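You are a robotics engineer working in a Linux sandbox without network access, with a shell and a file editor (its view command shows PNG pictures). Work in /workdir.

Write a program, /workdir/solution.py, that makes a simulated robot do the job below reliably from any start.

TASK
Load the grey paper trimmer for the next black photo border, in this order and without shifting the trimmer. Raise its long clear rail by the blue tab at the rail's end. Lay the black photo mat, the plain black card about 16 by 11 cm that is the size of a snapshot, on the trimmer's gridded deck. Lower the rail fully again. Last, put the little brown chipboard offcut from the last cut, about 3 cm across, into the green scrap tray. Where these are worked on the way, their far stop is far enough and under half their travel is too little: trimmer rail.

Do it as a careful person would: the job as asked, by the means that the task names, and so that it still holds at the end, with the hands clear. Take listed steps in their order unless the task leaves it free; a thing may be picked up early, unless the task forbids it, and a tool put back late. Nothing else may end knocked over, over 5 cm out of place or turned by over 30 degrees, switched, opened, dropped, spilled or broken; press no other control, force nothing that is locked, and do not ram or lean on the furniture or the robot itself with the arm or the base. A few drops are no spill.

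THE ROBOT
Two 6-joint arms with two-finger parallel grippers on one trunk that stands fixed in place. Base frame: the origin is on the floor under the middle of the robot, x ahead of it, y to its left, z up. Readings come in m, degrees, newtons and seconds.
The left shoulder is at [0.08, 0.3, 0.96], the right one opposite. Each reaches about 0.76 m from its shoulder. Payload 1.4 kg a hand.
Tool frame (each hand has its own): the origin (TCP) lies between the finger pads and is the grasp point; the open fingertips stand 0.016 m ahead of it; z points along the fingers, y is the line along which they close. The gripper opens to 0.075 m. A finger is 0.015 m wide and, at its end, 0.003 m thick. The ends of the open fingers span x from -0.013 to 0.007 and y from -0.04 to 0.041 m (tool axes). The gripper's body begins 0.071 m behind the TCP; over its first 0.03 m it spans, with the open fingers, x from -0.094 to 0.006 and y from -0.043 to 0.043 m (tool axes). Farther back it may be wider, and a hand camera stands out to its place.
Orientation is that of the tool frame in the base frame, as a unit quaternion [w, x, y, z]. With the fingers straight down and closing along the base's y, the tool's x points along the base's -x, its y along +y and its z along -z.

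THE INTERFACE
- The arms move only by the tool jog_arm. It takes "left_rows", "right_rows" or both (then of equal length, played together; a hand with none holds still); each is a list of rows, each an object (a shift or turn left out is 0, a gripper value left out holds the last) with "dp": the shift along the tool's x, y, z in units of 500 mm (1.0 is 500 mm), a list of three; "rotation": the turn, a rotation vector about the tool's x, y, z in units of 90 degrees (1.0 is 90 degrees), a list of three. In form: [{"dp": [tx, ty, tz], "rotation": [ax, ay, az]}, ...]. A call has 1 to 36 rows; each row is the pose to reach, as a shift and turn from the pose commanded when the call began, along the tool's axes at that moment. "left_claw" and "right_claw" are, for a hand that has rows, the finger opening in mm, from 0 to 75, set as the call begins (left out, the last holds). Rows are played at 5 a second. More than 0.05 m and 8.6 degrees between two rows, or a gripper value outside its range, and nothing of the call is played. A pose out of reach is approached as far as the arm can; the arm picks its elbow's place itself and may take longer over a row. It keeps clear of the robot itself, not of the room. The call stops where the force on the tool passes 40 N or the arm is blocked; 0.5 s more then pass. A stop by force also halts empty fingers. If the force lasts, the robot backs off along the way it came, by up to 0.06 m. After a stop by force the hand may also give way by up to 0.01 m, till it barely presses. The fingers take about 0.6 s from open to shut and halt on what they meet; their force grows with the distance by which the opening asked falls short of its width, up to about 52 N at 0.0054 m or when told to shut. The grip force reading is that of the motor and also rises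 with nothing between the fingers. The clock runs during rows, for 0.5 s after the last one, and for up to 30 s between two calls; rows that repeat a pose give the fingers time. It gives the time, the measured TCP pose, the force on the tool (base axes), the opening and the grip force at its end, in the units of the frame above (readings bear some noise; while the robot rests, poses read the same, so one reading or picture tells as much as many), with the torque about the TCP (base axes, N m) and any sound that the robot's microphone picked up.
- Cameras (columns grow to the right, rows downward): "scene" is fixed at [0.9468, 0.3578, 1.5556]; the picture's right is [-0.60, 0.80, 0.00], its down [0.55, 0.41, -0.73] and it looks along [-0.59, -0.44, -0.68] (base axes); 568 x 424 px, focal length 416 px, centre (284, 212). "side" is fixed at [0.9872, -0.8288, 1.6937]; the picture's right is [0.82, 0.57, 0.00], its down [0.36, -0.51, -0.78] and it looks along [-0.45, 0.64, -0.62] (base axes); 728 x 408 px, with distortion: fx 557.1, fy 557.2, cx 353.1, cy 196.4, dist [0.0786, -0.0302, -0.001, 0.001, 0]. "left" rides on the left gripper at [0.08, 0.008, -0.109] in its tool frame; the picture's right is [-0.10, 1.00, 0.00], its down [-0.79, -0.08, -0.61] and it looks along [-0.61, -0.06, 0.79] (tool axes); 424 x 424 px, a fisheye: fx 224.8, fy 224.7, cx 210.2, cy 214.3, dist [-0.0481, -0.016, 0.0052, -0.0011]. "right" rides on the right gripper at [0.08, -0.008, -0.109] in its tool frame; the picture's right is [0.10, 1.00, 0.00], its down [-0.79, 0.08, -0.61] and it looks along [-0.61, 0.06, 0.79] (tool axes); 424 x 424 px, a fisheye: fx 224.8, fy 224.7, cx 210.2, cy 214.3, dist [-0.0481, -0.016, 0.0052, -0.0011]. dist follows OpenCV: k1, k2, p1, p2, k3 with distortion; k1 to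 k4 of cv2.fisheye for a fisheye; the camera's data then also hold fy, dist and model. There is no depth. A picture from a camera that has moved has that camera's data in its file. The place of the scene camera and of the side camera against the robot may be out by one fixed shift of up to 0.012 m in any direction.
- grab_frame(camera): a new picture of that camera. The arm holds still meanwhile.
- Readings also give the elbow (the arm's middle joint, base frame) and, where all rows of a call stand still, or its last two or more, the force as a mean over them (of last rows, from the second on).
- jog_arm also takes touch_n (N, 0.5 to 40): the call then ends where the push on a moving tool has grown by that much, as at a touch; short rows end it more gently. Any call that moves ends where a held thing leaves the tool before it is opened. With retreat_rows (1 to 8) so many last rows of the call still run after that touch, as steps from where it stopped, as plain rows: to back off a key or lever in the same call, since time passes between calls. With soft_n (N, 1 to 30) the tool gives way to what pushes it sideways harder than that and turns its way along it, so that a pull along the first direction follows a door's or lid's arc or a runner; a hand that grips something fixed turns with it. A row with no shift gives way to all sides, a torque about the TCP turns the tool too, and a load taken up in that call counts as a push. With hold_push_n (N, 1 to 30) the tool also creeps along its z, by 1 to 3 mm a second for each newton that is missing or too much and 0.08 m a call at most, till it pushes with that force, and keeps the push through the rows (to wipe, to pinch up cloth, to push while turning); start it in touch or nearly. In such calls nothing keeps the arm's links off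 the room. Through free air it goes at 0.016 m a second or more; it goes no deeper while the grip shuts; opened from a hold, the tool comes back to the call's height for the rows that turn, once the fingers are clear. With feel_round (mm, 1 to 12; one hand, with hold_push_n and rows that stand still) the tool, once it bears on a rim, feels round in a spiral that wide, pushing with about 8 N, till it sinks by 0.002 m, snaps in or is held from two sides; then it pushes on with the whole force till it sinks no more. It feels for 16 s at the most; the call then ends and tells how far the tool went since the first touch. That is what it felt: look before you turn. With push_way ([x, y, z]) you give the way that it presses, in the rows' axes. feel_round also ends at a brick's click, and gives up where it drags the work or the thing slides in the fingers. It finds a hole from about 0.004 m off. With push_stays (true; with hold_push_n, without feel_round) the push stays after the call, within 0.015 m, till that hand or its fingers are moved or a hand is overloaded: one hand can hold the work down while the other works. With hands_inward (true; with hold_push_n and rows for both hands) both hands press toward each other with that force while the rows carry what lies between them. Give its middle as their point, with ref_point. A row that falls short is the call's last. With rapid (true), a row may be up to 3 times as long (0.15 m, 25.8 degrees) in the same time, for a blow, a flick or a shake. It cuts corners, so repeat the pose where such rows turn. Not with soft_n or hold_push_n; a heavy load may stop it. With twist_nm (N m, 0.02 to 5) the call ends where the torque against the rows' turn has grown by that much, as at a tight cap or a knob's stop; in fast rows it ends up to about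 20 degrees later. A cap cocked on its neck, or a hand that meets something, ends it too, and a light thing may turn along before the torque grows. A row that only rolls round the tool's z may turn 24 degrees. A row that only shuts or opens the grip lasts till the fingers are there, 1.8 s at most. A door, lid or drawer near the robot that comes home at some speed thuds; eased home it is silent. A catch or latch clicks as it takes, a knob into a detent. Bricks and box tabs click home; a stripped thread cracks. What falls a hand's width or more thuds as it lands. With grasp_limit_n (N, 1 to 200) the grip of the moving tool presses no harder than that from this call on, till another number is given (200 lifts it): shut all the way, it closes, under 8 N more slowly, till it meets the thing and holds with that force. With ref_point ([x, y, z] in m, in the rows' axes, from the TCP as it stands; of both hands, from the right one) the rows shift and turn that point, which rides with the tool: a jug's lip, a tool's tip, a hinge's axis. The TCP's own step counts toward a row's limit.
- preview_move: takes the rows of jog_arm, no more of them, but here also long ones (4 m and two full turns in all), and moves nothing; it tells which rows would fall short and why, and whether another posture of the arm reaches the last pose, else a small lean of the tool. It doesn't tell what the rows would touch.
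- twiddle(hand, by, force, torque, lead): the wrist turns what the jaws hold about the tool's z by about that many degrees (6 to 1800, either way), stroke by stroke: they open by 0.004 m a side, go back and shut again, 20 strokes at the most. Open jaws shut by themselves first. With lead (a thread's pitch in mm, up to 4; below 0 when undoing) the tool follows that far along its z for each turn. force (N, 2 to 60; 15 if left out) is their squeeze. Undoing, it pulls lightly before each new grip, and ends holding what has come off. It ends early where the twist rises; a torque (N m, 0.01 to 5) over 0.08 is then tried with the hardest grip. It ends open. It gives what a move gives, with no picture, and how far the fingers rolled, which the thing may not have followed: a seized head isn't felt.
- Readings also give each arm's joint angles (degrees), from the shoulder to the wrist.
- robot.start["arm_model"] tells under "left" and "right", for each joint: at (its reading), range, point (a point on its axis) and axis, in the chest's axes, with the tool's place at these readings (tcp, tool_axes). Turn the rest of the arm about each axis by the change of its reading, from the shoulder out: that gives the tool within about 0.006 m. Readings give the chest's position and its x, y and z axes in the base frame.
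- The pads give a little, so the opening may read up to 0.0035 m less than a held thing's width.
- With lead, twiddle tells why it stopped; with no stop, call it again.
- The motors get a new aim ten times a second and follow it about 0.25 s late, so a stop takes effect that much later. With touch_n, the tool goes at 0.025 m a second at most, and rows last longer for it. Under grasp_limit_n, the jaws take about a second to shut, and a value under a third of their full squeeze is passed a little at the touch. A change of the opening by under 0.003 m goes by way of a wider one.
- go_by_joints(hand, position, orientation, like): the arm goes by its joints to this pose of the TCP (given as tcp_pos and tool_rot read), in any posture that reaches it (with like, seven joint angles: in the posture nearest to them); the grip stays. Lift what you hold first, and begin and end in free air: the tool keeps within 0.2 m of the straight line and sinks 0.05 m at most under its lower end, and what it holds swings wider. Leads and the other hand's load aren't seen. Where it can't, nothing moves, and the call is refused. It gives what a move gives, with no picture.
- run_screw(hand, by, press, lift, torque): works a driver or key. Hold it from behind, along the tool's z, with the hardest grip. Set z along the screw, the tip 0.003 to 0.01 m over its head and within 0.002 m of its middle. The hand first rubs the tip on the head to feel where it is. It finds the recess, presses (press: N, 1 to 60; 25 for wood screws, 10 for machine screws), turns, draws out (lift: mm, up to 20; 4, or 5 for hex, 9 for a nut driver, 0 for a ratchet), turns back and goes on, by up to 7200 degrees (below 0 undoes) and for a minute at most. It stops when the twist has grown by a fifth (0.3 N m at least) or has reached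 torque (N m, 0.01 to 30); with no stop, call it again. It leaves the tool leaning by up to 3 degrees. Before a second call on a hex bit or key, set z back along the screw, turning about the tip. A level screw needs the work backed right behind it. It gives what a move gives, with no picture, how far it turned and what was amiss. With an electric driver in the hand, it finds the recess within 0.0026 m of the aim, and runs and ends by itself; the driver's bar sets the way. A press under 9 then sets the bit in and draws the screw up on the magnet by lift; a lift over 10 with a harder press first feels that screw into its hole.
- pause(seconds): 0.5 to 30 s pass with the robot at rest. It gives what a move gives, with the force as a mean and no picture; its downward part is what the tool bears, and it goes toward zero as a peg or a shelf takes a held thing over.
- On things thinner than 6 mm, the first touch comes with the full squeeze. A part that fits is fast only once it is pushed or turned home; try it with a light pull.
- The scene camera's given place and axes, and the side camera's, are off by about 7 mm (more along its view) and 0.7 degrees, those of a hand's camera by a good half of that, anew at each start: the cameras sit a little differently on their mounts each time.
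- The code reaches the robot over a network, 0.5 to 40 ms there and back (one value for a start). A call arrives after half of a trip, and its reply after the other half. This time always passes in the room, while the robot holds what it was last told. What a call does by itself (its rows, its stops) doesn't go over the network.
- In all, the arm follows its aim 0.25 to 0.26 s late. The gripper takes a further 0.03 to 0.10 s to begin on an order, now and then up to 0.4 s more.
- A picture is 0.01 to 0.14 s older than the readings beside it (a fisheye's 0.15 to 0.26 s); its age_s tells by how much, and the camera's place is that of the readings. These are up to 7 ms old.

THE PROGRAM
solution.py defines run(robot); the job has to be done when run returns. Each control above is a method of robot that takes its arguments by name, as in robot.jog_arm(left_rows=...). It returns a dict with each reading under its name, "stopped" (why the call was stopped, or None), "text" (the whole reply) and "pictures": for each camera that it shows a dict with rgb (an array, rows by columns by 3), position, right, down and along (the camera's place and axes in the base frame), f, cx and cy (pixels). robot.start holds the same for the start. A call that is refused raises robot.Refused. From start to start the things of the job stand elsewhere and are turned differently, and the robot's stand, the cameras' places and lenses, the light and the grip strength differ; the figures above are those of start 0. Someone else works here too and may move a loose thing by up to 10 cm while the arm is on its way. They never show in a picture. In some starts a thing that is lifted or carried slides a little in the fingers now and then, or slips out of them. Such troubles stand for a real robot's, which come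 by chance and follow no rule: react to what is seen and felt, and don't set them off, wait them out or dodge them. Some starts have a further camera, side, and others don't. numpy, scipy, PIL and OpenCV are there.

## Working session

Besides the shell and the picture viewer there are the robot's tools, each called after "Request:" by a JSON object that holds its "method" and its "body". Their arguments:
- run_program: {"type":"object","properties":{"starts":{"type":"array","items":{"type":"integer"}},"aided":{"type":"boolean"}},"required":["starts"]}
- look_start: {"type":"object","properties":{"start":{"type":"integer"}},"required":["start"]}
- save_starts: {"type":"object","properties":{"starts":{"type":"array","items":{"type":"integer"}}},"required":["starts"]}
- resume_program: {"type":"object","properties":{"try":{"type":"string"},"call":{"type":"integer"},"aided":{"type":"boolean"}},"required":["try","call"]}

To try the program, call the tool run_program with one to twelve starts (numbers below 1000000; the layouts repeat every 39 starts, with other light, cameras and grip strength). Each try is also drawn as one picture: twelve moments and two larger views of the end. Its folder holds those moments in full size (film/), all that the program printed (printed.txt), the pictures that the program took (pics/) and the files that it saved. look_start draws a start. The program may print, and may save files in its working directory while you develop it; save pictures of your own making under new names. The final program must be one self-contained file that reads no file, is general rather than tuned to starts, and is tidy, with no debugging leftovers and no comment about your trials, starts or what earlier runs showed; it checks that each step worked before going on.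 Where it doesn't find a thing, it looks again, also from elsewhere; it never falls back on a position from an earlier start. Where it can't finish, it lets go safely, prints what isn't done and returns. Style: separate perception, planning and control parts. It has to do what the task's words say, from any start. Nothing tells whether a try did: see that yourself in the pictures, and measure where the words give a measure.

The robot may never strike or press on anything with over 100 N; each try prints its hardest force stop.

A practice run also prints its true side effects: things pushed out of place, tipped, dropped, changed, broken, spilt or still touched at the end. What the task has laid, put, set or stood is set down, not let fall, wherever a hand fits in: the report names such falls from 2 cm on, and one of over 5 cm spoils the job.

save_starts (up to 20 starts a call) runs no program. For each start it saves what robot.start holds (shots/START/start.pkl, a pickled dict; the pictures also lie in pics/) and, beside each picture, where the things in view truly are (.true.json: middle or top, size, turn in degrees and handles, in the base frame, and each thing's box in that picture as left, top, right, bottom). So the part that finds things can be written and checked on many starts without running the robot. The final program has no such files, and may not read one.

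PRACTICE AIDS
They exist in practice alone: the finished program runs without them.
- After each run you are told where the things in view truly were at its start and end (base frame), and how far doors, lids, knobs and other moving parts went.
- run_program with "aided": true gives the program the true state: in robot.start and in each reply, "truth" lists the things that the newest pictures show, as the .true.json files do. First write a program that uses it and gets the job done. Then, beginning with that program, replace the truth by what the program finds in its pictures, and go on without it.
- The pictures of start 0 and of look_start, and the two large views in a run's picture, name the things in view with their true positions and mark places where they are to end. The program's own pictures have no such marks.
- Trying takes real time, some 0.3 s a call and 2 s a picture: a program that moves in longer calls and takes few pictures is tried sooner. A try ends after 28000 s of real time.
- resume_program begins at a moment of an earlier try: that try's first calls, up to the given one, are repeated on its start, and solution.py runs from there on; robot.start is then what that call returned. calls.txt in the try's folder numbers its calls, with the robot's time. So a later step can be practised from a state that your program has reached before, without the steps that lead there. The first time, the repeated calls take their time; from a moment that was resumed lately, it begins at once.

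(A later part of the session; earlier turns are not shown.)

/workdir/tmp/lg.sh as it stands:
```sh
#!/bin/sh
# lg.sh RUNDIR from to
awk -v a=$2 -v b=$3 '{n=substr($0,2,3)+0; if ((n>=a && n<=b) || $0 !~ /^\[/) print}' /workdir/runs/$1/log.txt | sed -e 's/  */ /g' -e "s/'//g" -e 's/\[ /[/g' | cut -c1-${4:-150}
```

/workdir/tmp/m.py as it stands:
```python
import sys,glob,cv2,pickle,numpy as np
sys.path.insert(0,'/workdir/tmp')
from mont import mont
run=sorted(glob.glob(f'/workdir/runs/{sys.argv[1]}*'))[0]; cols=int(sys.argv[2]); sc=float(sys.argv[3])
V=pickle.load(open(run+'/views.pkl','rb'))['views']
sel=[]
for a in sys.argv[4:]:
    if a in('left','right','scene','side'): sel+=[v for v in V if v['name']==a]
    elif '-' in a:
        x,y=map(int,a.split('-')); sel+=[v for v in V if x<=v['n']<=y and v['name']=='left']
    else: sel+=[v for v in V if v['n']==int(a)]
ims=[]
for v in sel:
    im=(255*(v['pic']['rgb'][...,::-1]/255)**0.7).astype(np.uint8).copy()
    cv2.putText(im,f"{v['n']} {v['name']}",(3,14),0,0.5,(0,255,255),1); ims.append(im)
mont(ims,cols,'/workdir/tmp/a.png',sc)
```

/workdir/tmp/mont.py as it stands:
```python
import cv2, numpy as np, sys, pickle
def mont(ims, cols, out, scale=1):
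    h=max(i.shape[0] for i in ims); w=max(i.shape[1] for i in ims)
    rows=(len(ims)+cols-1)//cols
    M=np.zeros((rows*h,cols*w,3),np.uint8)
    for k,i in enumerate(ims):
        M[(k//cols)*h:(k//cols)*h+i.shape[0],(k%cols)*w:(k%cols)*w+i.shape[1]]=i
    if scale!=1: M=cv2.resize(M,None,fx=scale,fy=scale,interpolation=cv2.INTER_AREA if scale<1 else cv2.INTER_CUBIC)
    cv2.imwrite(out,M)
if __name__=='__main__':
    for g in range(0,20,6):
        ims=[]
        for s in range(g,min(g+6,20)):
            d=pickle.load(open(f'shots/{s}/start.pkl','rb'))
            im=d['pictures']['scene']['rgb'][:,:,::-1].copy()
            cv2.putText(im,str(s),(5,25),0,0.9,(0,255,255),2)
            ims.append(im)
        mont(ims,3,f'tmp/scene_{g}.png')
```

Request:
{"method": "run_program", "body": {"starts": [81,82,85,87,88,105,106,84], "aided": true}}

```text
start 81: the program ran to its end; ended at 349 s after 130 calls; force stops 0; side effects: none; picture: runs/036_start81/film.png
truly, at the start (base frame, m): trimmer rail middle [0.56, -0.037, 0.774], turned to -0.0 degrees (shut 0.0, open 100.0); black photo mat middle [0.382, 0.198, 0.762], its own corners [[0.287, 0.219, 0.76], [0.396, 0.102, 0.76], [0.477, 0.177, 0.76], [0.368, 0.294, 0.76]], 100% lying open; trimmer deck top [0.528, 0.009, 0.771], turned -45.0 degrees; chipboard offcut middle [0.5, 0.254, 0.761], turned -124.0 degrees; green scrap tray middle [0.491, 0.357, 0.775], turned 39.0 degrees; beach snapshot middle [0.247, 0.361, 0.762], its own corners [[0.157, 0.372, 0.76], [0.271, 0.272, 0.76], [0.338, 0.349, 0.76], [0.224, 0.449, 0.761]], 100% lying open; hills snapshot middle [0.392, 0.463, 0.762], its own corners [[0.304, 0.485, 0.76], [0.405, 0.373, 0.76], [0.481, 0.441, 0.76], [0.38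, 0.554, 0.76]], 100% lying open; swing-out ruler middle [0.461, 0.098, 0.768], turned to 0.0 degrees (shut 0.0, open 90.0); rubber brayer middle [0.353, 0.601, 0.772], turned -42.0 degrees; fern card middle [0.685, 0.331, 0.763], its own corners [[0.635, 0.291, 0.76], [0.708, 0.272, 0.763], [0.735, 0.37, 0.762], [0.662, 0.39, 0.76]], 100% lying open; width stop middle [0.654, 0.117, 0.779], slid to 0.0 (shut 0.0, open 0.09); journal card middle [0.477, 0.598, 0.761], its own corners [[0.415, 0.585, 0.76], [0.471, 0.534, 0.76], [0.54, 0.61, 0.76], [0.483, 0.661, 0.76]], 100% lying open; paper trimmer middle [0.528, 0.015, 0.77], turned -45.0 degrees; narrow black mat middle [0.562, 0.583, 0.761], its own corners [[0.48, 0.516, 0.76], [0.501, 0.497, 0.76], [0.644, 0.65, 0.76], [0.623, 0.67, 0.76]], 100% lying open; rubber roller middle [0.403, 0.658, 0.776], turned to -0.1 degrees (shut 0.0, open 360.0); black compass die-cut middle [0.791, 0.343, 0.763], turned -48.0 degrees
truly, at the end (base frame, m): trimmer rail middle [0.56, -0.037, 0.774], turned to 0.1 degrees (shut 0.0, open 100.0); black photo mat middle [0.528, 0.012, 0.772], its own corners [[0.538, 0.108, 0.773], [0.435, -0.013, 0.769], [0.518, -0.085, 0.77], [0.622, 0.037, 0.774]], 100% lying open; trimmer deck top [0.528, 0.009, 0.771], turned -45.0 degrees; chipboard offcut middle [0.488, 0.359, 0.765], turned -111.0 degrees; green scrap tray middle [0.491, 0.357, 0.775], turned 39.0 degrees; rubber brayer middle [0.353, 0.601, 0.772], turned -42.0 degrees; hills snapshot middle [0.392, 0.463, 0.762], its own corners [[0.304, 0.485, 0.76], [0.405, 0.373, 0.76], [0.481, 0.441, 0.76], [0.38, 0.554, 0.76]], 100% lying open; beach snapshot middle [0.247, 0.361, 0.762], its own corners [[0.157, 0.372, 0.76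], [0.271, 0.272, 0.76], [0.338, 0.349, 0.76], [0.224, 0.449, 0.761]], 100% lying open; rubber roller middle [0.403, 0.658, 0.776], turned to -0.1 degrees (shut 0.0, open 360.0); journal card middle [0.477, 0.598, 0.761], its own corners [[0.415, 0.585, 0.76], [0.471, 0.534, 0.76], [0.54, 0.61, 0.76], [0.483, 0.661, 0.76]], 100% lying open
truly, parts that move: trimmer rail turns from 0 (shut) to 100 (open) degrees: -0 at the start, -0 to 99.1 on the way, 0.1 at the end; swing-out ruler turns from 0 (shut) to 90 (open) degrees: 0 at the start, 0 to 0 on the way, 0 at the end; width stop slides from 0 (shut) to 90 (open) mm: 0 at the start, 0 to 0 on the way, 0 at the end; rubber roller turns from 0 (shut) to 360 (open) degrees: -0.1 at the start, -0.1 to -0.1 on the way, -0.1 at the end

start 82: the program ran to its end; ended at 337 s after 129 calls; force stops 0; side effects: none; picture: runs/036_start82/film.png
truly, at the start (base frame, m): trimmer rail middle [0.56, -0.108, 0.774], turned to -0.0 degrees (shut 0.0, open 100.0); black photo mat middle [0.382, 0.127, 0.762], its own corners [[0.287, 0.148, 0.76], [0.396, 0.031, 0.76], [0.477, 0.106, 0.76], [0.368, 0.223, 0.76]], 100% lying open; trimmer deck top [0.528, -0.061, 0.771], turned -45.0 degrees; chipboard offcut middle [0.482, 0.194, 0.761], turned -113.0 degrees; green scrap tray middle [0.57, 0.344, 0.775], turned 164.0 degrees; hills snapshot middle [0.392, 0.392, 0.762], its own corners [[0.304, 0.415, 0.76], [0.405, 0.302, 0.76], [0.481, 0.37, 0.76], [0.38, 0.483, 0.76]], 100% lying open; beach snapshot middle [0.247, 0.29, 0.762], its own corners [[0.157, 0.301, 0.76], [0.271, 0.202, 0.76], [0.338, 0.279, 0.76], [0.224, 0.378, 0.761]], 100% lying open; rubber brayer middle [0.353,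 0.531, 0.772], turned -42.0 degrees; journal card middle [0.477, 0.527, 0.761], its own corners [[0.415, 0.515, 0.76], [0.471, 0.464, 0.76], [0.54, 0.539, 0.76], [0.483, 0.59, 0.76]], 100% lying open; paper trimmer middle [0.528, -0.055, 0.77], turned -45.0 degrees; narrow black mat middle [0.562, 0.513, 0.761], its own corners [[0.48, 0.446, 0.76], [0.501, 0.426, 0.76], [0.644, 0.579, 0.76], [0.623, 0.599, 0.76]], 100% lying open; swing-out ruler middle [0.461, 0.027, 0.768], turned to 0.0 degrees (shut 0.0, open 90.0); rubber roller middle [0.403, 0.587, 0.776], turned to -0.1 degrees (shut 0.0, open 360.0); fern card middle [0.685, 0.26, 0.763], its own corners [[0.635, 0.221, 0.76], [0.708, 0.201, 0.763], [0.735, 0.3, 0.762], [0.662, 0.319, 0.76]], 100% lying open; width stop middle [0.654, 0.046, 0.779], slid to 0.0 (shut 0.0, open 0.09); black feather die-cut middle [0.758, 0.263, 0.763], turned -25.0 degrees
truly, at the end (base frame, m): trimmer rail middle [0.56, -0.108, 0.774], turned to 0.1 degrees (shut 0.0, open 100.0); black photo mat middle [0.526, -0.06, 0.772], its own corners [[0.533, 0.037, 0.773], [0.433, -0.088, 0.769], [0.519, -0.156, 0.77], [0.619, -0.032, 0.774]], 100% lying open; trimmer deck top [0.528, -0.062, 0.771], turned -45.0 degrees; chipboard offcut middle [0.566, 0.345, 0.765], turned -92.0 degrees; green scrap tray middle [0.57, 0.344, 0.775], turned 164.0 degrees; rubber brayer middle [0.353, 0.531, 0.772], turned -42.0 degrees; rubber roller middle [0.403, 0.587, 0.776], turned to -0.1 degrees (shut 0.0, open 360.0); hills snapshot middle [0.392, 0.392, 0.762], its own corners [[0.304, 0.415, 0.76], [0.405, 0.302, 0.76], [0.481, 0.37, 0.76], [0.38, 0.483, 0.76]], 100% lying open; journal card middle [0.477, 0.527, 0.761], its own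 corners [[0.415, 0.515, 0.76], [0.471, 0.464, 0.76], [0.54, 0.539, 0.76], [0.483, 0.59, 0.76]], 100% lying open; beach snapshot middle [0.247, 0.29, 0.762], its own corners [[0.157, 0.301, 0.76], [0.271, 0.202, 0.76], [0.338, 0.279, 0.76], [0.224, 0.378, 0.761]], 100% lying open
truly, parts that move: trimmer rail turns from 0 (shut) to 100 (open) degrees: -0 at the start, -0 to 98.6 on the way, 0.1 at the end; swing-out ruler turns from 0 (shut) to 90 (open) degrees: 0 at the start, 0 to 0 on the way, 0 at the end; rubber roller turns from 0 (shut) to 360 (open) degrees: -0.1 at the start, -0.1 to -0.1 on the way, -0.1 at the end; width stop slides from 0 (shut) to 90 (open) mm: 0 at the start, 0 to 0 on the way, 0 at the end

start 85: the program ran to its end; ended at 1393 s after 584 calls; force stops 0; side effects: none; picture: runs/036_start85/film.png
truly, at the start (base frame, m): trimmer rail middle [0.56, -0.037, 0.774], turned to -0.0 degrees (shut 0.0, open 100.0); black photo mat middle [0.382, 0.198, 0.762], its own corners [[0.287, 0.219, 0.76], [0.396, 0.102, 0.76], [0.477, 0.177, 0.76], [0.368, 0.294, 0.76]], 100% lying open; trimmer deck top [0.528, 0.009, 0.771], turned -45.0 degrees; chipboard offcut middle [0.455, 0.262, 0.761], turned 104.0 degrees; green scrap tray middle [0.512, 0.296, 0.775], turned 135.0 degrees; beach snapshot middle [0.247, 0.361, 0.762], its own corners [[0.157, 0.372, 0.76], [0.271, 0.272, 0.76], [0.338, 0.349, 0.76], [0.224, 0.449, 0.761]], 100% lying open; hills snapshot middle [0.392, 0.463, 0.762], its own corners [[0.304, 0.485, 0.76], [0.405, 0.373, 0.76], [0.481, 0.441, 0.76], [0.38, 0.554, 0.76]], 100% lying open; swing-out ruler middle [0.461, 0.098, 0.768], turned to 0.0 degrees (shut 0.0, open 90.0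); rubber brayer middle [0.353, 0.601, 0.772], turned -42.0 degrees; fern card middle [0.685, 0.331, 0.763], its own corners [[0.635, 0.291, 0.76], [0.708, 0.272, 0.763], [0.735, 0.37, 0.762], [0.662, 0.39, 0.76]], 100% lying open; width stop middle [0.654, 0.117, 0.779], slid to 0.0 (shut 0.0, open 0.09); journal card middle [0.477, 0.598, 0.761], its own corners [[0.415, 0.585, 0.76], [0.471, 0.534, 0.76], [0.54, 0.61, 0.76], [0.483, 0.661, 0.76]], 100% lying open; paper trimmer middle [0.528, 0.015, 0.77], turned -45.0 degrees; narrow black mat middle [0.562, 0.583, 0.761], its own corners [[0.48, 0.516, 0.76], [0.501, 0.497, 0.76], [0.644, 0.65, 0.76], [0.623, 0.67, 0.76]], 100% lying open; rubber roller middle [0.403, 0.658, 0.776], turned to -0.1 degrees (shut 0.0, open 360.0); black feather die-cut middle [0.758, 0.334, 0.763], turned -25.0 degrees
truly, at the end (base frame, m): trimmer rail middle [0.56, -0.038, 0.774], turned to 0.1 degrees (shut 0.0, open 100.0); black photo mat middle [0.526, 0.008, 0.772], its own corners [[0.536, 0.104, 0.773], [0.432, -0.017, 0.769], [0.516, -0.089, 0.77], [0.62, 0.033, 0.774]], 100% lying open; trimmer deck top [0.528, 0.009, 0.771], turned -45.0 degrees; chipboard offcut middle [0.455, 0.262, 0.761], turned 104.0 degrees; green scrap tray middle [0.512, 0.296, 0.775], turned 135.0 degrees; rubber brayer middle [0.353, 0.601, 0.772], turned -42.0 degrees; hills snapshot middle [0.392, 0.463, 0.762], its own corners [[0.304, 0.485, 0.76], [0.405, 0.373, 0.76], [0.481, 0.441, 0.76], [0.38, 0.554, 0.76]], 100% lying open; beach snapshot middle [0.247, 0.361, 0.762], its own corners [[0.157, 0.372, 0.76], [0.271, 0.272, 0.76], [0.338, 0.349, 0.76], [0.224, 0.449, 0.761]], 100% lying open; rubber roller middle [0.403, 0.658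, 0.776], turned to -0.1 degrees (shut 0.0, open 360.0); journal card middle [0.477, 0.598, 0.761], its own corners [[0.415, 0.585, 0.76], [0.471, 0.534, 0.76], [0.54, 0.61, 0.76], [0.483, 0.661, 0.76]], 100% lying open
truly, parts that move: trimmer rail turns from 0 (shut) to 100 (open) degrees: -0 at the start, -0 to 99.4 on the way, 0.1 at the end; swing-out ruler turns from 0 (shut) to 90 (open) degrees: 0 at the start, 0 to 0 on the way, 0 at the end; width stop slides from 0 (shut) to 90 (open) mm: 0 at the start, 0 to 0 on the way, 0 at the end; rubber roller turns from 0 (shut) to 360 (open) degrees: -0.1 at the start, -0.1 to -0.1 on the way, -0.1 at the end; embosser lever turns from -9 (shut) to 0 (open) degrees: -9 at the start, -9 to -9 on the way, -9 at the end; top paper chest drawer slides from 0 (shut) to 335 (open) mm: 0 at the start, 0 to 0 on the way, 0 at the end; second paper chest drawer slides from 0 (shut) to 335 (open) mm: -0 at the start, -0 to -0 on the way, -0 at the end
Could not put the offcut into the tray: the offcut has been moved.
Not done: put the offcut into the tray

start 87: the program ran to its end; ended at 331 s after 128 calls; force stops 0; side effects: none; picture: runs/036_start87/film.png
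truly, at the start (base frame, m): trimmer rail middle [0.631, -0.037, 0.774], turned to -0.0 degrees (shut 0.0, open 100.0); black photo mat middle [0.453, 0.198, 0.762], its own corners [[0.358, 0.219, 0.76], [0.467, 0.102, 0.76], [0.547, 0.177, 0.76], [0.438, 0.294, 0.76]], 100% lying open; trimmer deck top [0.599, 0.009, 0.771], turned -45.0 degrees; chipboard offcut middle [0.616, 0.253, 0.761], turned 113.0 degrees; green scrap tray middle [0.566, 0.345, 0.775], turned 36.0 degrees; beach snapshot middle [0.318, 0.361, 0.762], its own corners [[0.227, 0.372, 0.76], [0.342, 0.272, 0.76], [0.409, 0.349, 0.76], [0.294, 0.449, 0.761]], 100% lying open; hills snapshot middle [0.463, 0.463, 0.762], its own corners [[0.375, 0.485, 0.76], [0.476, 0.373, 0.76], [0.552, 0.441, 0.76], [0.45, 0.554, 0.76]], 100% lying open; swing-out ruler middle [0.532, 0.098, 0.768], turned to 0.0 degrees (shut 0.0, open 90.0); rubber brayer middle [0.424, 0.601, 0.772], turned -42.0 degrees; journal card middle [0.548, 0.598, 0.761], its own corners [[0.486, 0.585, 0.76], [0.542, 0.534, 0.76], [0.61, 0.61, 0.76], [0.554, 0.661, 0.76]], 100% lying open; paper trimmer middle [0.598, 0.015, 0.77], turned -45.0 degrees; fern card middle [0.756, 0.331, 0.763], its own corners [[0.706, 0.291, 0.76], [0.779, 0.272, 0.763], [0.805, 0.37, 0.762], [0.732, 0.39, 0.76]], 100% lying open; rubber roller middle [0.474, 0.658, 0.776], turned to -0.1 degrees (shut 0.0, open 360.0); narrow black mat middle [0.633, 0.583, 0.761], its own corners [[0.551, 0.516, 0.76], [0.572, 0.497, 0.76], [0.715, 0.65, 0.76], [0.694, 0.67, 0.76]], 100% lying open; width stop middle [0.725, 0.117, 0.779], slid to 0.0 (shut 0.0, open 0.09); black feather die-cut middle [0.828, 0.334, 0.763], turned -25.0 degrees
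truly, at the end (base frame, m): trimmer rail middle [0.631, -0.038, 0.774], turned to 0.2 degrees (shut 0.0, open 100.0); black photo mat middle [0.604, 0.007, 0.772], its own corners [[0.621, 0.103, 0.774], [0.509, -0.011, 0.77], [0.587, -0.088, 0.77], [0.699, 0.026, 0.774]], 100% lying open; trimmer deck top [0.599, 0.009, 0.771], turned -45.0 degrees; chipboard offcut middle [0.581, 0.327, 0.765], turned 109.0 degrees; green scrap tray middle [0.566, 0.345, 0.775], turned 36.0 degrees; rubber brayer middle [0.424, 0.601, 0.772], turned -42.0 degrees; beach snapshot middle [0.318, 0.361, 0.762], its own corners [[0.227, 0.372, 0.76], [0.342, 0.272, 0.76], [0.409, 0.349, 0.76], [0.294, 0.449, 0.761]], 100% lying open; hills snapshot middle [0.463, 0.463, 0.762], its own corners [[0.375, 0.485, 0.76], [0.476, 0.373, 0.76], [0.552, 0.441, 0.76], [0.45, 0.554, 0.76]], 100% lying open; rubber roller middle [0.474, 0.658, 0.776], turned to -0.1 degrees (shut 0.0, open 360.0)
truly, parts that move: trimmer rail turns from 0 (shut) to 100 (open) degrees: -0 at the start, -0 to 99.8 on the way, 0.2 at the end; swing-out ruler turns from 0 (shut) to 90 (open) degrees: 0 at the start, 0 to 0 on the way, 0 at the end; rubber roller turns from 0 (shut) to 360 (open) degrees: -0.1 at the start, -0.1 to -0.1 on the way, -0.1 at the end; width stop slides from 0 (shut) to 90 (open) mm: 0 at the start, 0 to 0 on the way, 0 at the end

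start 88: the program ran to its end; ended at 324 s after 130 calls; force stops 0; side effects: none; picture: runs/036_start88/film.png
truly, at the start (base frame, m): trimmer rail middle [0.595, -0.002, 0.774], turned to -0.0 degrees (shut 0.0, open 100.0); black photo mat middle [0.417, 0.233, 0.762], its own corners [[0.323, 0.254, 0.76], [0.432, 0.137, 0.76], [0.512, 0.212, 0.76], [0.403, 0.329, 0.76]], 100% lying open; trimmer deck top [0.563, 0.045, 0.771], turned -45.0 degrees; chipboard offcut middle [0.457, 0.356, 0.761], turned -125.0 degrees; green scrap tray middle [0.557, 0.451, 0.775], turned 46.0 degrees; beach snapshot middle [0.283, 0.396, 0.762], its own corners [[0.192, 0.407, 0.76], [0.307, 0.308, 0.76], [0.374, 0.385, 0.76], [0.259, 0.484, 0.761]], 100% lying open; swing-out ruler middle [0.496, 0.133, 0.768], turned to 0.0 degrees (shut 0.0, open 90.0); hills snapshot middle [0.428, 0.498, 0.762], its own corners [[0.339, 0.521, 0.76], [0.441, 0.408, 0.76], [0.516, 0.476, 0.76], [0.415, 0.589, 0.76]], 100% lying open; paper trimmer middle [0.563, 0.051, 0.77], turned -45.0 degrees; rubber brayer middle [0.388, 0.637, 0.772], turned -42.0 degrees; width stop middle [0.689, 0.152, 0.779], slid to 0.0 (shut 0.0, open 0.09); fern card middle [0.72, 0.366, 0.763], its own corners [[0.671, 0.327, 0.76], [0.744, 0.307, 0.763], [0.77, 0.406, 0.762], [0.697, 0.425, 0.76]], 100% lying open; journal card middle [0.513, 0.633, 0.761], its own corners [[0.45, 0.621, 0.76], [0.506, 0.57, 0.76], [0.575, 0.645, 0.76], [0.519, 0.696, 0.76]], 100% lying open; narrow black mat middle [0.597, 0.619, 0.761], its own corners [[0.515, 0.552, 0.76], [0.536, 0.532, 0.76], [0.68, 0.686, 0.76], [0.659, 0.705, 0.76]], 100% lying open; rubber roller middle [0.438, 0.693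, 0.776], turned to -0.1 degrees (shut 0.0, open 360.0); black feather die-cut middle [0.793, 0.369, 0.763], turned -25.0 degrees
truly, at the end (base frame, m): trimmer rail middle [0.596, -0.002, 0.774], turned to 0.1 degrees (shut 0.0, open 100.0); black photo mat middle [0.565, 0.043, 0.772], its own corners [[0.578, 0.139, 0.773], [0.47, 0.021, 0.769], [0.551, -0.053, 0.77], [0.659, 0.065, 0.774]], 100% lying open; trimmer deck top [0.564, 0.044, 0.771], turned -45.0 degrees; chipboard offcut middle [0.558, 0.458, 0.765], turned -120.0 degrees; green scrap tray middle [0.557, 0.451, 0.775], turned 46.0 degrees; rubber brayer middle [0.388, 0.637, 0.772], turned -42.0 degrees; beach snapshot middle [0.283, 0.396, 0.762], its own corners [[0.192, 0.407, 0.76], [0.307, 0.308, 0.76], [0.374, 0.385, 0.76], [0.259, 0.484, 0.761]], 100% lying open; hills snapshot middle [0.428, 0.498, 0.762], its own corners [[0.339, 0.521, 0.76], [0.441, 0.408, 0.76], [0.516, 0.476, 0.76], [0.415, 0.589, 0.76]], 100% lying open; rubber roller middle [0.438, 0.693, 0.776], turned to -0.1 degrees (shut 0.0, open 360.0)
truly, parts that move: trimmer rail turns from 0 (shut) to 100 (open) degrees: -0 at the start, -0 to 99.7 on the way, 0.1 at the end; swing-out ruler turns from 0 (shut) to 90 (open) degrees: 0 at the start, 0 to 0 on the way, 0 at the end; width stop slides from 0 (shut) to 90 (open) mm: 0 at the start, 0 to 0 on the way, 0 at the end; rubber roller turns from 0 (shut) to 360 (open) degrees: -0.1 at the start, -0.1 to -0.1 on the way, -0.1 at the end

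start 105: the program ran to its end; ended at 385 s after 150 calls; force stops 0; side effects: none; picture: runs/036_start105/film.png
truly, at the start (base frame, m): trimmer rail middle [0.56, -0.108, 0.774], turned to -0.0 degrees (shut 0.0, open 100.0); black photo mat middle [0.382, 0.127, 0.762], its own corners [[0.287, 0.148, 0.76], [0.396, 0.031, 0.76], [0.477, 0.106, 0.76], [0.368, 0.223, 0.76]], 100% lying open; trimmer deck top [0.528, -0.061, 0.771], turned -45.0 degrees; chipboard offcut middle [0.31, 0.204, 0.761], turned -45.0 degrees; green scrap tray middle [0.504, 0.279, 0.775], turned -157.0 degrees; hills snapshot middle [0.392, 0.392, 0.762], its own corners [[0.304, 0.415, 0.76], [0.405, 0.302, 0.76], [0.481, 0.37, 0.76], [0.38, 0.483, 0.76]], 100% lying open; beach snapshot middle [0.247, 0.29, 0.762], its own corners [[0.157, 0.301, 0.76], [0.271, 0.202, 0.76], [0.338, 0.279, 0.76], [0.224, 0.378, 0.761]], 100% lying open; rubber brayer middle [0.353, 0.531, 0.772], turned -42.0 degrees; journal card middle [0.477, 0.527, 0.761], its own corners [[0.415, 0.515, 0.76], [0.471, 0.464, 0.76], [0.54, 0.539, 0.76], [0.483, 0.59, 0.76]], 100% lying open; narrow black mat middle [0.562, 0.513, 0.761], its own corners [[0.48, 0.446, 0.76], [0.501, 0.426, 0.76], [0.644, 0.579, 0.76], [0.623, 0.599, 0.76]], 100% lying open; paper trimmer middle [0.528, -0.055, 0.77], turned -45.0 degrees; swing-out ruler middle [0.461, 0.027, 0.768], turned to 0.0 degrees (shut 0.0, open 90.0); rubber roller middle [0.403, 0.587, 0.776], turned to -0.1 degrees (shut 0.0, open 360.0); fern card middle [0.685, 0.26, 0.763], its own corners [[0.635, 0.221, 0.76], [0.708, 0.201, 0.763], [0.735, 0.3, 0.762], [0.662, 0.319, 0.76]], 100% lying open; width stop middle [0.654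, 0.046, 0.779], slid to 0.0 (shut 0.0, open 0.09); black feather die-cut middle [0.758, 0.263, 0.763], turned -25.0 degrees
truly, at the end (base frame, m): trimmer rail middle [0.561, -0.109, 0.774], turned to 0.1 degrees (shut 0.0, open 100.0); black photo mat middle [0.526, -0.061, 0.772], its own corners [[0.535, 0.035, 0.773], [0.432, -0.087, 0.769], [0.516, -0.158, 0.77], [0.619, -0.036, 0.774]], 100% lying open; trimmer deck top [0.529, -0.062, 0.771], turned -45.0 degrees; chipboard offcut middle [0.499, 0.281, 0.765], turned -31.0 degrees; green scrap tray middle [0.504, 0.279, 0.775], turned -157.0 degrees; rubber brayer middle [0.353, 0.531, 0.772], turned -42.0 degrees; rubber roller middle [0.403, 0.587, 0.776], turned to -0.1 degrees (shut 0.0, open 360.0); hills snapshot middle [0.392, 0.392, 0.762], its own corners [[0.304, 0.415, 0.76], [0.405, 0.302, 0.76], [0.481, 0.37, 0.76], [0.38, 0.483, 0.76]], 100% lying open; journal card middle [0.477, 0.527, 0.761], its own corners [[0.415, 0.515, 0.76], [0.471, 0.464, 0.76], [0.54, 0.539, 0.76], [0.483, 0.59, 0.76]], 100% lying open; beach snapshot middle [0.247, 0.29, 0.762], its own corners [[0.157, 0.301, 0.76], [0.271, 0.202, 0.76], [0.338, 0.279, 0.76], [0.224, 0.378, 0.761]], 100% lying open
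truly, parts that move: trimmer rail turns from 0 (shut) to 100 (open) degrees: -0 at the start, -0 to 99.9 on the way, 0.1 at the end; swing-out ruler turns from 0 (shut) to 90 (open) degrees: 0 at the start, 0 to 0 on the way, 0 at the end; rubber roller turns from 0 (shut) to 360 (open) degrees: -0.1 at the start, -0.1 to -0.1 on the way, -0.1 at the end; width stop slides from 0 (shut) to 90 (open) mm: 0 at the start, 0 to 0 on the way, 0 at the end

start 106: the program ran to its end; ended at 312 s after 129 calls; force stops 0; side effects: none; picture: runs/036_start106/film.png
truly, at the start (base frame, m): trimmer rail middle [0.595, -0.072, 0.774], turned to -0.0 degrees (shut 0.0, open 100.0); black photo mat middle [0.417, 0.163, 0.762], its own corners [[0.323, 0.183, 0.76], [0.432, 0.067, 0.76], [0.512, 0.142, 0.76], [0.403, 0.258, 0.76]], 100% lying open; trimmer deck top [0.563, -0.026, 0.771], turned -45.0 degrees; chipboard offcut middle [0.529, 0.151, 0.761], turned -52.0 degrees; green scrap tray middle [0.523, 0.277, 0.775], turned -135.0 degrees; beach snapshot middle [0.283, 0.325, 0.762], its own corners [[0.192, 0.337, 0.76], [0.307, 0.237, 0.76], [0.374, 0.314, 0.76], [0.259, 0.414, 0.761]], 100% lying open; hills snapshot middle [0.428, 0.428, 0.762], its own corners [[0.339, 0.45, 0.76], [0.441, 0.337, 0.76], [0.516, 0.405, 0.76], [0.415, 0.518, 0.76]], 100% lying open; rubber brayer middle [0.388, 0.566, 0.772], turned -42.0 degrees; swing-out ruler middle [0.496, 0.062, 0.768], turned to 0.0 degrees (shut 0.0, open 90.0); journal card middle [0.513, 0.562, 0.761], its own corners [[0.45, 0.55, 0.76], [0.506, 0.499, 0.76], [0.575, 0.575, 0.76], [0.519, 0.625, 0.76]], 100% lying open; paper trimmer middle [0.563, -0.02, 0.77], turned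 -45.0 degrees; narrow black mat middle [0.597, 0.548, 0.761], its own corners [[0.515, 0.481, 0.76], [0.536, 0.461, 0.76], [0.68, 0.615, 0.76], [0.659, 0.635, 0.76]], 100% lying open; rubber roller middle [0.438, 0.622, 0.776], turned to -0.1 degrees (shut 0.0, open 360.0); fern card middle [0.72, 0.296, 0.763], its own corners [[0.671, 0.256, 0.76], [0.744, 0.236, 0.763], [0.77, 0.335, 0.762], [0.697, 0.355, 0.76]], 100% lying open; width stop middle [0.689, 0.081, 0.779], slid to 0.0 (shut 0.0, open 0.09); black feather die-cut middle [0.793, 0.298, 0.763], turned -25.0 degrees
truly, at the end (base frame, m): trimmer rail middle [0.596, -0.073, 0.774], turned to 0.1 degrees (shut 0.0, open 100.0); black photo mat middle [0.562, -0.028, 0.772], its own corners [[0.575, 0.068, 0.773], [0.468, -0.051, 0.769], [0.549, -0.125, 0.77], [0.657, -0.006, 0.774]], 100% lying open; trimmer deck top [0.564, -0.026, 0.771], turned -45.0 degrees; chipboard offcut middle [0.521, 0.278, 0.765], turned -41.0 degrees; green scrap tray middle [0.523, 0.277, 0.775], turned -135.0 degrees; rubber brayer middle [0.388, 0.566, 0.772], turned -42.0 degrees; rubber roller middle [0.438, 0.622, 0.776], turned to -0.1 degrees (shut 0.0, open 360.0); beach snapshot middle [0.283, 0.325, 0.762], its own corners [[0.192, 0.337, 0.76], [0.307, 0.237, 0.76], [0.374, 0.314, 0.76], [0.259, 0.414, 0.761]], 100% lying open; hills snapshot middle [0.428, 0.428, 0.762], its own corners [[0.339, 0.45, 0.76], [0.441, 0.337, 0.76], [0.516, 0.405, 0.76], [0.415, 0.518, 0.76]], 100% lying open; journal card middle [0.513, 0.562, 0.761], its own corners [[0.45, 0.55, 0.76], [0.506, 0.499, 0.76], [0.575, 0.575, 0.76], [0.519, 0.625, 0.76]], 100% lying open
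truly, parts that move: trimmer rail turns from 0 (shut) to 100 (open) degrees: -0 at the start, -0 to 99.3 on the way, 0.1 at the end; swing-out ruler turns from 0 (shut) to 90 (open) degrees: 0 at the start, 0 to 0 on the way, 0 at the end; rubber roller turns from 0 (shut) to 360 (open) degrees: -0.1 at the start, -0.1 to -0.1 on the way, -0.1 at the end; width stop slides from 0 (shut) to 90 (open) mm: 0 at the start, 0 to 0 on the way, 0 at the end

start 84: the program ran to its end; ended at 306 s after 128 calls; force stops 0; side effects: none; picture: runs/036_start84/film.png
truly, at the start (base frame, m): trimmer rail middle [0.522, 0.37, 0.774], turned to -0.0 degrees (shut 0.0, open 100.0); black photo mat middle [0.23, 0.41, 0.762], its own corners [[0.148, 0.358, 0.76], [0.308, 0.352, 0.76], [0.312, 0.462, 0.76], [0.152, 0.468, 0.76]], 100% lying open; trimmer deck top [0.467, 0.38, 0.771], turned 0.0 degrees; chipboard offcut middle [0.146, 0.483, 0.761], turned 60.0 degrees; green scrap tray middle [0.202, 0.605, 0.775], turned -68.0 degrees; swing-out ruler middle [0.357, 0.395, 0.768], turned to 0.0 degrees (shut 0.0, open 90.0); paper trimmer middle [0.462, 0.384, 0.77], turned 0.0 degrees; width stop middle [0.48, 0.545, 0.779], slid to 0.0 (shut 0.0, open 0.09); beach snapshot middle [0.02, 0.43, 0.762], its own corners [[-0.052, 0.374, 0.76], [0.099, 0.384, 0.76], [0.092, 0.486, 0.76], [-0.059, 0.476, 0.761]], 100% lying open; fern card middle [0.35, 0.718, 0.763], its own corners [[0.343, 0.655, 0.76], [0.409, 0.693, 0.763], [0.358, 0.781, 0.762], [0.292, 0.743, 0.76]], 100% lying open
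truly, at the end (base frame, m): trimmer rail middle [0.524, 0.369, 0.774], turned to 0.1 degrees (shut 0.0, open 100.0); black photo mat middle [0.471, 0.381, 0.772], its own corners [[0.393, 0.322, 0.77], [0.553, 0.329, 0.77], [0.549, 0.439, 0.773], [0.389, 0.432, 0.773]], 100% lying open; trimmer deck top [0.469, 0.379, 0.771], turned 1.0 degrees; chipboard offcut middle [0.198, 0.6, 0.765], turned 55.0 degrees; green scrap tray middle [0.202, 0.605, 0.775], turned -68.0 degrees; swing-out ruler middle [0.359, 0.393, 0.768], turned to 0.0 degrees (shut 0.0, open 90.0); hills snapshot middle [0.05, 0.605, 0.762], its own corners [[-0.028, 0.558, 0.76], [0.123, 0.55, 0.76], [0.128, 0.652, 0.76], [-0.023, 0.66, 0.76]], 100% lying open; width stop middle [0.48, 0.544, 0.779], slid to 0.0 (shut 0.0, open 0.09); fern card middle [0.35, 0.718, 0.763], its own corners [[0.343, 0.655, 0.76], [0.409, 0.693, 0.763], [0.358, 0.781, 0.762], [0.292, 0.743, 0.76]], 100% lying open; beach snapshot middle [0.02, 0.43, 0.762], its own corners [[-0.052, 0.374, 0.76], [0.099, 0.384, 0.76], [0.092, 0.486, 0.76], [-0.059, 0.476, 0.761]], 100% lying open; paper trimmer middle [0.464, 0.383, 0.77], turned 1.0 degrees
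truly, parts that move: trimmer rail turns from 0 (shut) to 100 (open) degrees: -0 at the start, -0 to 99.5 on the way, 0.1 at the end; swing-out ruler turns from 0 (shut) to 90 (open) degrees: 0 at the start, 0 to 0 on the way, 0 at the end; width stop slides from 0 (shut) to 90 (open) mm: 0 at the start, 0 to 0 on the way, 0 at the end; rubber roller turns from 0 (shut) to 360 (open) degrees: -0.1 at the start, -0.1 to -0.1 on the way, -0.1 at the end
```

```bash
cd /workdir; for r in runs/036_*; do echo $r $(grep -c SETBACK $r/log.txt) $(grep -c STOP $r/log.txt) $(tail -1 $r/log.txt) $(grep -c "absorb side" $r/log.txt); done; grep -h SETBACK runs/036_start85/log.txt runs/036_start105/log.txt; grep "offcut_cand\|plan_pick" runs/036_start85/log.txt | head -12 | sed -e 's/  */ /g'; grep "TRUE trimmer deck" runs/036_start84/log.txt; tmp/lg.sh 036_start84 24 36;  tmp/lg.sh 036_start84 84 93
```

```text
runs/036_start105 1 0 [150 386] END cpu 92 4
runs/036_start106 0 0 [129 312] END cpu 61 4
runs/036_start81 0 0 [130 349] END cpu 83 4
runs/036_start82 0 0 [129 337] END cpu 74 4
runs/036_start84 0 0 [128 306] END cpu 59 4
runs/036_start85 8 0 [584 1393] END cpu 358 4
runs/036_start87 1 1 [128 331] END cpu 58 4
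runs/036_start88 0 0 [130 324] END cpu 61 4
[161   426] SETBACK the offcut was not found
[234   597] SETBACK the offcut was not found
[291   726] SETBACK the offcut was not found
[360   883] SETBACK the offcut was not found
[425  1038] SETBACK the offcut was not found
[498  1205] SETBACK the offcut was not found
[559  1344] SETBACK the offcut was not found
[576  1378] SETBACK the offcut has been moved
[115   319] SETBACK the fingers missed the offcut
[ 18 36] offcut_candidates => ((0.018, P[-349. 143.3] 165)) 1.1s
[105 289] offcut_candidates => ((0.051, P[-233. 127.6] 155), (0.022, P[-262.9 72.6] 165), (0.020, P[-327.4 272.1] 175)) 1.5s
[109 297] offcut_candidates => ((0.024, P[-234.1 96.2] 171)) 1.6s
[111 302] offcut_candidates => ((0.040, P[-230.8 127.9] 155), (0.024, P[-278.3 73.7] 165), (0.023, P[-512. 196.6] 165)) 1.6s
[113 306] offcut_candidates => ((0.024, P[-240.5 97.4] 95), (0.023, P[-256.8 74.1] 175), (0.020, P[-312. 70.] 155)) 1.5s
[115 312] offcut_candidates => ((0.039, P[-108.8 156.9] 85), (0.024, P[-327.7 270.6] 175), (0.019, P[-254.8 300.8] 115)) 1.5s
[119 320] offcut_candidates => ((0.000, P[-108.8 104.9] 45)) 1.6s
[121 324] offcut_candidates => ((0.018, P[-257.7 296.6] 165), (0.015, P[-160.8 295.5] 105), (0.015, P[-163.7 88.4] 105)) 1.5s
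[123 330] offcut_candidates => ((0.029, P[-230.1 128.3] 145), (0.022, P[-269.3 74. ] 165), (0.018, P[-360.5 70.9] 165)) 1.4s
[125 335] offcut_candidates => ((0.039, P[-508. 339.1] 95), (0.020, P[-325.8 271.9] 175), (0.019, P[-334. 163.8] 145)) 1.6s
[129 344] offcut_candidates => ((0.009, P[-498.9 311.5] 174)) 1.5s
[131 350] offcut_candidates => ((0.032, P[-230.4 119.4] 155), (0.021, P[-249.7 69.3] 175), (0.020, P[-151.1 -34.3] 105)) 1.5s
[  1     0]    TRUE trimmer deck {'top': [0.467, 0.38, 0.771], 'yaw': 0.0}
[ 37    92]    TRUE trimmer deck {'top': [0.468, 0.38, 0.771], 'yaw': 0.0}
[ 93   241]    TRUE trimmer deck {'top': [0.469, 0.379, 0.771], 'yaw': 1.0}
[24 51] measure_rail => 0.007 0.1s
[25 53] turn_rail>travel l tip [64.6 -215.6 66.6] miss [-1.9 0.9 -1.8] F [-2.7, -0.1, 1.0] w 74.9 0.1 
[26 55] turn_rail>grip l tip [65.3 -215.9 66.1] miss [-1.2 0.6 -2.3] F [-2.8, 0.0, 1.8] w 27.5 0.0 
[27 58] turn_rail>trace l tip [65.8 -214.9 9. ] miss [-0.7 0.4 0.6] F [-2.8, 0.3, 2.4] w 27.5 0.3 
[28 58] absorb left tmef -> tef [-0.3 -0.7 -0.1]
[29 60] turn_rail>approach>trace l tip [67. -196.5 8.9] miss [0.3 0.9 -0.1] F [1.3, -2.6, -3.4] w 27.5 0.1 
[30 62] turn_rail>approach>trace l tip [66. -186.6 8.6] miss [-0.5 -0.6 -0.6] F [0.9, -1.4, -2.3] w 27.5 0.2 
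[31 72] turn_rail>trace l tip [64.2 -38.3 312.6] miss [2.4 -279.5 -69.3] F [1.0, -1.2, -2.2] w 27.5 0.3 
[32 78] turn_rail>trace l tip [64. 241.1 378.6] miss [-0.7 -1.2 1.4] F [-3.2, -4.9, -2.7] w 27.5 0.0 
[33 81] turn_rail>grip l tip [64.9 239.9 378.8] miss [0.2 -2.3 1.6] F [-0.3, -0.1, -0.6] w 55.7 0.2 
[34 84] turn_rail>trace l tip [-9. 235.8 376.9] miss [1.4 1. -1.8] F [3.1, 3.4, 0.1] w 55.7 0.0 
[35 90] locate_rail>look_at>travel l tip [-76.5 -51.7 107.2] miss [0.6 0.1 -1.2] F [2.1, 1.0, 1.8] w 55.7 0.1 
[36 92] locate_rail>look_at>grip l tip [-76.6 -51.7 107.1] miss [0.5 0. -1.3] F [-0.4, 0.4, 0.8] w 74.6 0.0 
[84 206] turn_rail>trace l tip [-16.1 213. 383. ] miss [-0.5 1. 0.7] F [-1.1, -0.8, -0.6] w 74.6 0.0 
[85 209] turn_rail>approach>trace l tip [28.2 212.5 382.2] miss [-1.2 0.4 -0.1] F [-3.6, -3.0, -1.1] w 74.6 0.0 
[86 212] turn_rail>approach>trace l tip [61.2 211.2 380.4] miss [0.2 0.1 -2.1] F [-4.6, -3.5, -2.1] w 74.6 0.0 
[87 214] turn_rail>grip l tip [61.8 211.2 380. ] miss [0.8 0.1 -2.6] F [-1.8, -2.2, -1.3] w 28.2 0.0 
[88 224] turn_rail>trace l tip [64.6 -102.5 251.2] miss [-0.6 81.7 236.1] F [-0.8, 0.6, 2.2] w 28.2 0.8 
[89 230] turn_rail>trace l tip [66.4 -184.1 16. ] miss [-0.6 0.1 0.1] F [-1.8, 1.3, 2.5] w 28.2 0.1 
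[90 233] turn_rail>trace l tip [66.2 -215. 64.6] miss [-1.1 0.3 -3.4] F [2.6, -0.9, -3.3] w 28.2 0.1 
[91 238] locate_rail>look_at>travel l tip [-80.7 -49.6 106.3] miss [-3.5 1.2 -1.9] F [3.2, -0.5, -1.4] w 28.2 0.0 
[92 241] locate_rail>look_at>grip l tip [-80.6 -49.9 106.7] miss [-3.4 0.9 -1.5] F [3.3, -0.4, -0.6] w 74.9 0.1 
[93 241] TRUE trimmer rail {now: 0.1}
[93 241] TRUE black photo mat {centre: [0.471, 0.381, 0.772], top_z: 0.774, yaw: 3, cz: [10, 10, 13, 13]}
[93 241] TRUE trimmer deck {top: [0.469, 0.379, 0.771], yaw: 1.0}
[93 241] absorb left tmef -> tmef [-0.8 -0.4 -0.1]
```

```bash
cd /workdir && ls shots/*/pics/*side.png | wc -l; ls shots | wc -l; grep -B7 -A9 "SETBACK" runs/036_start87/log.txt | sed -e 's/  */ /g' | cut -c1-420 | grep -v absorb; tmp/lg.sh 036_start105 108 124 | grep -v "absorb\|back_off\|locate_tray"; cd tmp; python m.py 036_start85 3 1.5 105 107 109
```

```text
39
39
[113 298] bin_offcut>pick_offcut>approach>trace l tip [-159.8 184.5 19. ] miss [-0.3 -0.5 -0.6] F [0.3, 0.4, 1.7] w 26.4 0.2 
[114 300] bin_offcut>pick_offcut>approach>trace l tip [-159.5 184.6 1.6] miss [-0.8 0.1 1.1] F [-3.0, 0.1, 3.1] w 26.4 0.1 
[115 302] bin_offcut>pick_offcut>trace l tip [-159.9 184.7 1.1] miss [-1.1 0.2 0.5] F [1.1, 1.0, 4.5] w 26.4 0.1 
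[116 304] bin_offcut>pick_offcut>grip l tip [-159.7 184.6 1.1] miss [-0.9 0. 0.6] F [-0.8, 2.1, 4.5] w 12.5 6.4 
[117 307] bin_offcut>pick_offcut>trace l tip [-158.9 185.6 48.7] miss [1.9 1.6 1.1] F [7.5, -0.1, -0.2] w 12.5 6.5 
[117 307] plan_drop => (G80, G80, G80) 0.4s
[118 311] bin_offcut>trace l tip [-259.5 216.3 44.9] miss [ 3.4 -2.9 -3. ] F [1.8, 0.1, -0.3] w 0.0 4.9 STOP stopped in row 15 (left hand): the held thing left the tool; the commanded pose is now the measured one[-14.2 50.5 70.8 53.1 79. 114.2]left joints allow a turn about the tool's z of: [140.0, 0.0] stopped in row 15 (left hand): the held thing left the tool; the commanded pose is now the measured one
[118 311] SETBACK a move was cut short
[120 315] _b>back_off l tip [-265.9 216.3 84.2] miss [-0.7 -0.3 0. ] F [0.0, -0.5, -2.2] w 0.0 5.6 
[121 317] _b>back_off l tip [-264.4 215.7 113.9] miss [ 1.4 -0.6 -0.2] F [-0.7, -0.2, -2.1] w 0.0 4.6 
[122 323] locate_tray>look_at>travel l tip [-285.3 197.6 99. ] miss [-0.4 0.4 -0.6] F [6.3, 1.7, 1.5] w 0.0 5.4 
[123 324] locate_tray>look_at>travel>swing_to l tip [-285.5 197.5 99.9] miss [-1. 0.3 0.4] F [0.9, 0.2, -0.3] w 0.0 5.4 
[124 326] locate_tray>look_at>grip l tip [-285.2 196.4 96. ] miss [-1. -0.1 -3.3] F [1.1, 0.2, -0.4] w 74.9 0.1 
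[125 326] TRUE chipboard offcut {'centre': [0.581, 0.327, 0.765], 'yaw': 109.0, 'tilt': 0}
[127 326] find_tray => True 1.0s
[127 326] find_offcut_in_tray => True 0.0s
[108 302] offcut_candidates => ((0.072, P[-344.5 37.1] 177)) 1.7s
[108 302] plan_pick => (1.080, [0.4 0.3 2.1 0.7 1.6 -0.4], G90) 1.4s
[109 307] cut>pick_offcut>hover_over_offcut>travel l tip [-345.2 37.2 47.7] miss [-0.8 0.1 -0.5] F [-2.0, 1.1, 0.0] w 74.9 0.0 
[110 307] offcut_candidates => ((0.061, P[-343.8 35.7] 180)) 0.8s
[111 310] bin_offcut>pick_offcut>grip l tip [-345.4 37.9 47.3] miss [-0.7 0.3 -0.9] F [-0.8, -0.2, -0.2] w 27.0 0.1 
[112 312] bin_offcut>pick_offcut>approach>trace l tip [-344.5 36.1 19.8] miss [-0.7 -0.4 0.5] F [1.1, 0.5, 1.1] w 27.0 0.1 
[113 314] bin_offcut>pick_offcut>approach>trace l tip [-344.1 36.6 0.4] miss [-0.9 0.2 0.7] F [0.4, 0.2, 3.1] w 27.0 0.0 
[114 316] bin_offcut>pick_offcut>trace l tip [-344.1 36.7 0.3] miss [-0.8 0.1 0.6] F [0.5, -0.3, 2.9] w 27.0 0.1 
[115 319] bin_offcut>pick_offcut>grip l tip [-343. 36.8 1.7] miss [0.3 0.3 2.1] F [1.5, -0.9, 4.3] w 0.0 2.7 
[115 319] SETBACK the fingers missed the offcut
[121 330] TRUE chipboard offcut {centre: [0.31, 0.207, 0.761], yaw: -44.0, tilt: 0}
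[123 330] find_tray => True 1.0s
[123 330] find_offcut_in_tray => False 0.1s
[124 334] pick_offcut>locate_offcut>look_at>travel l tip [-372.2 25.3 78.6] miss [1.8 -1.5 -0.8] F [2.4, -1.3, -0.4] w 74.9 0.0 
```

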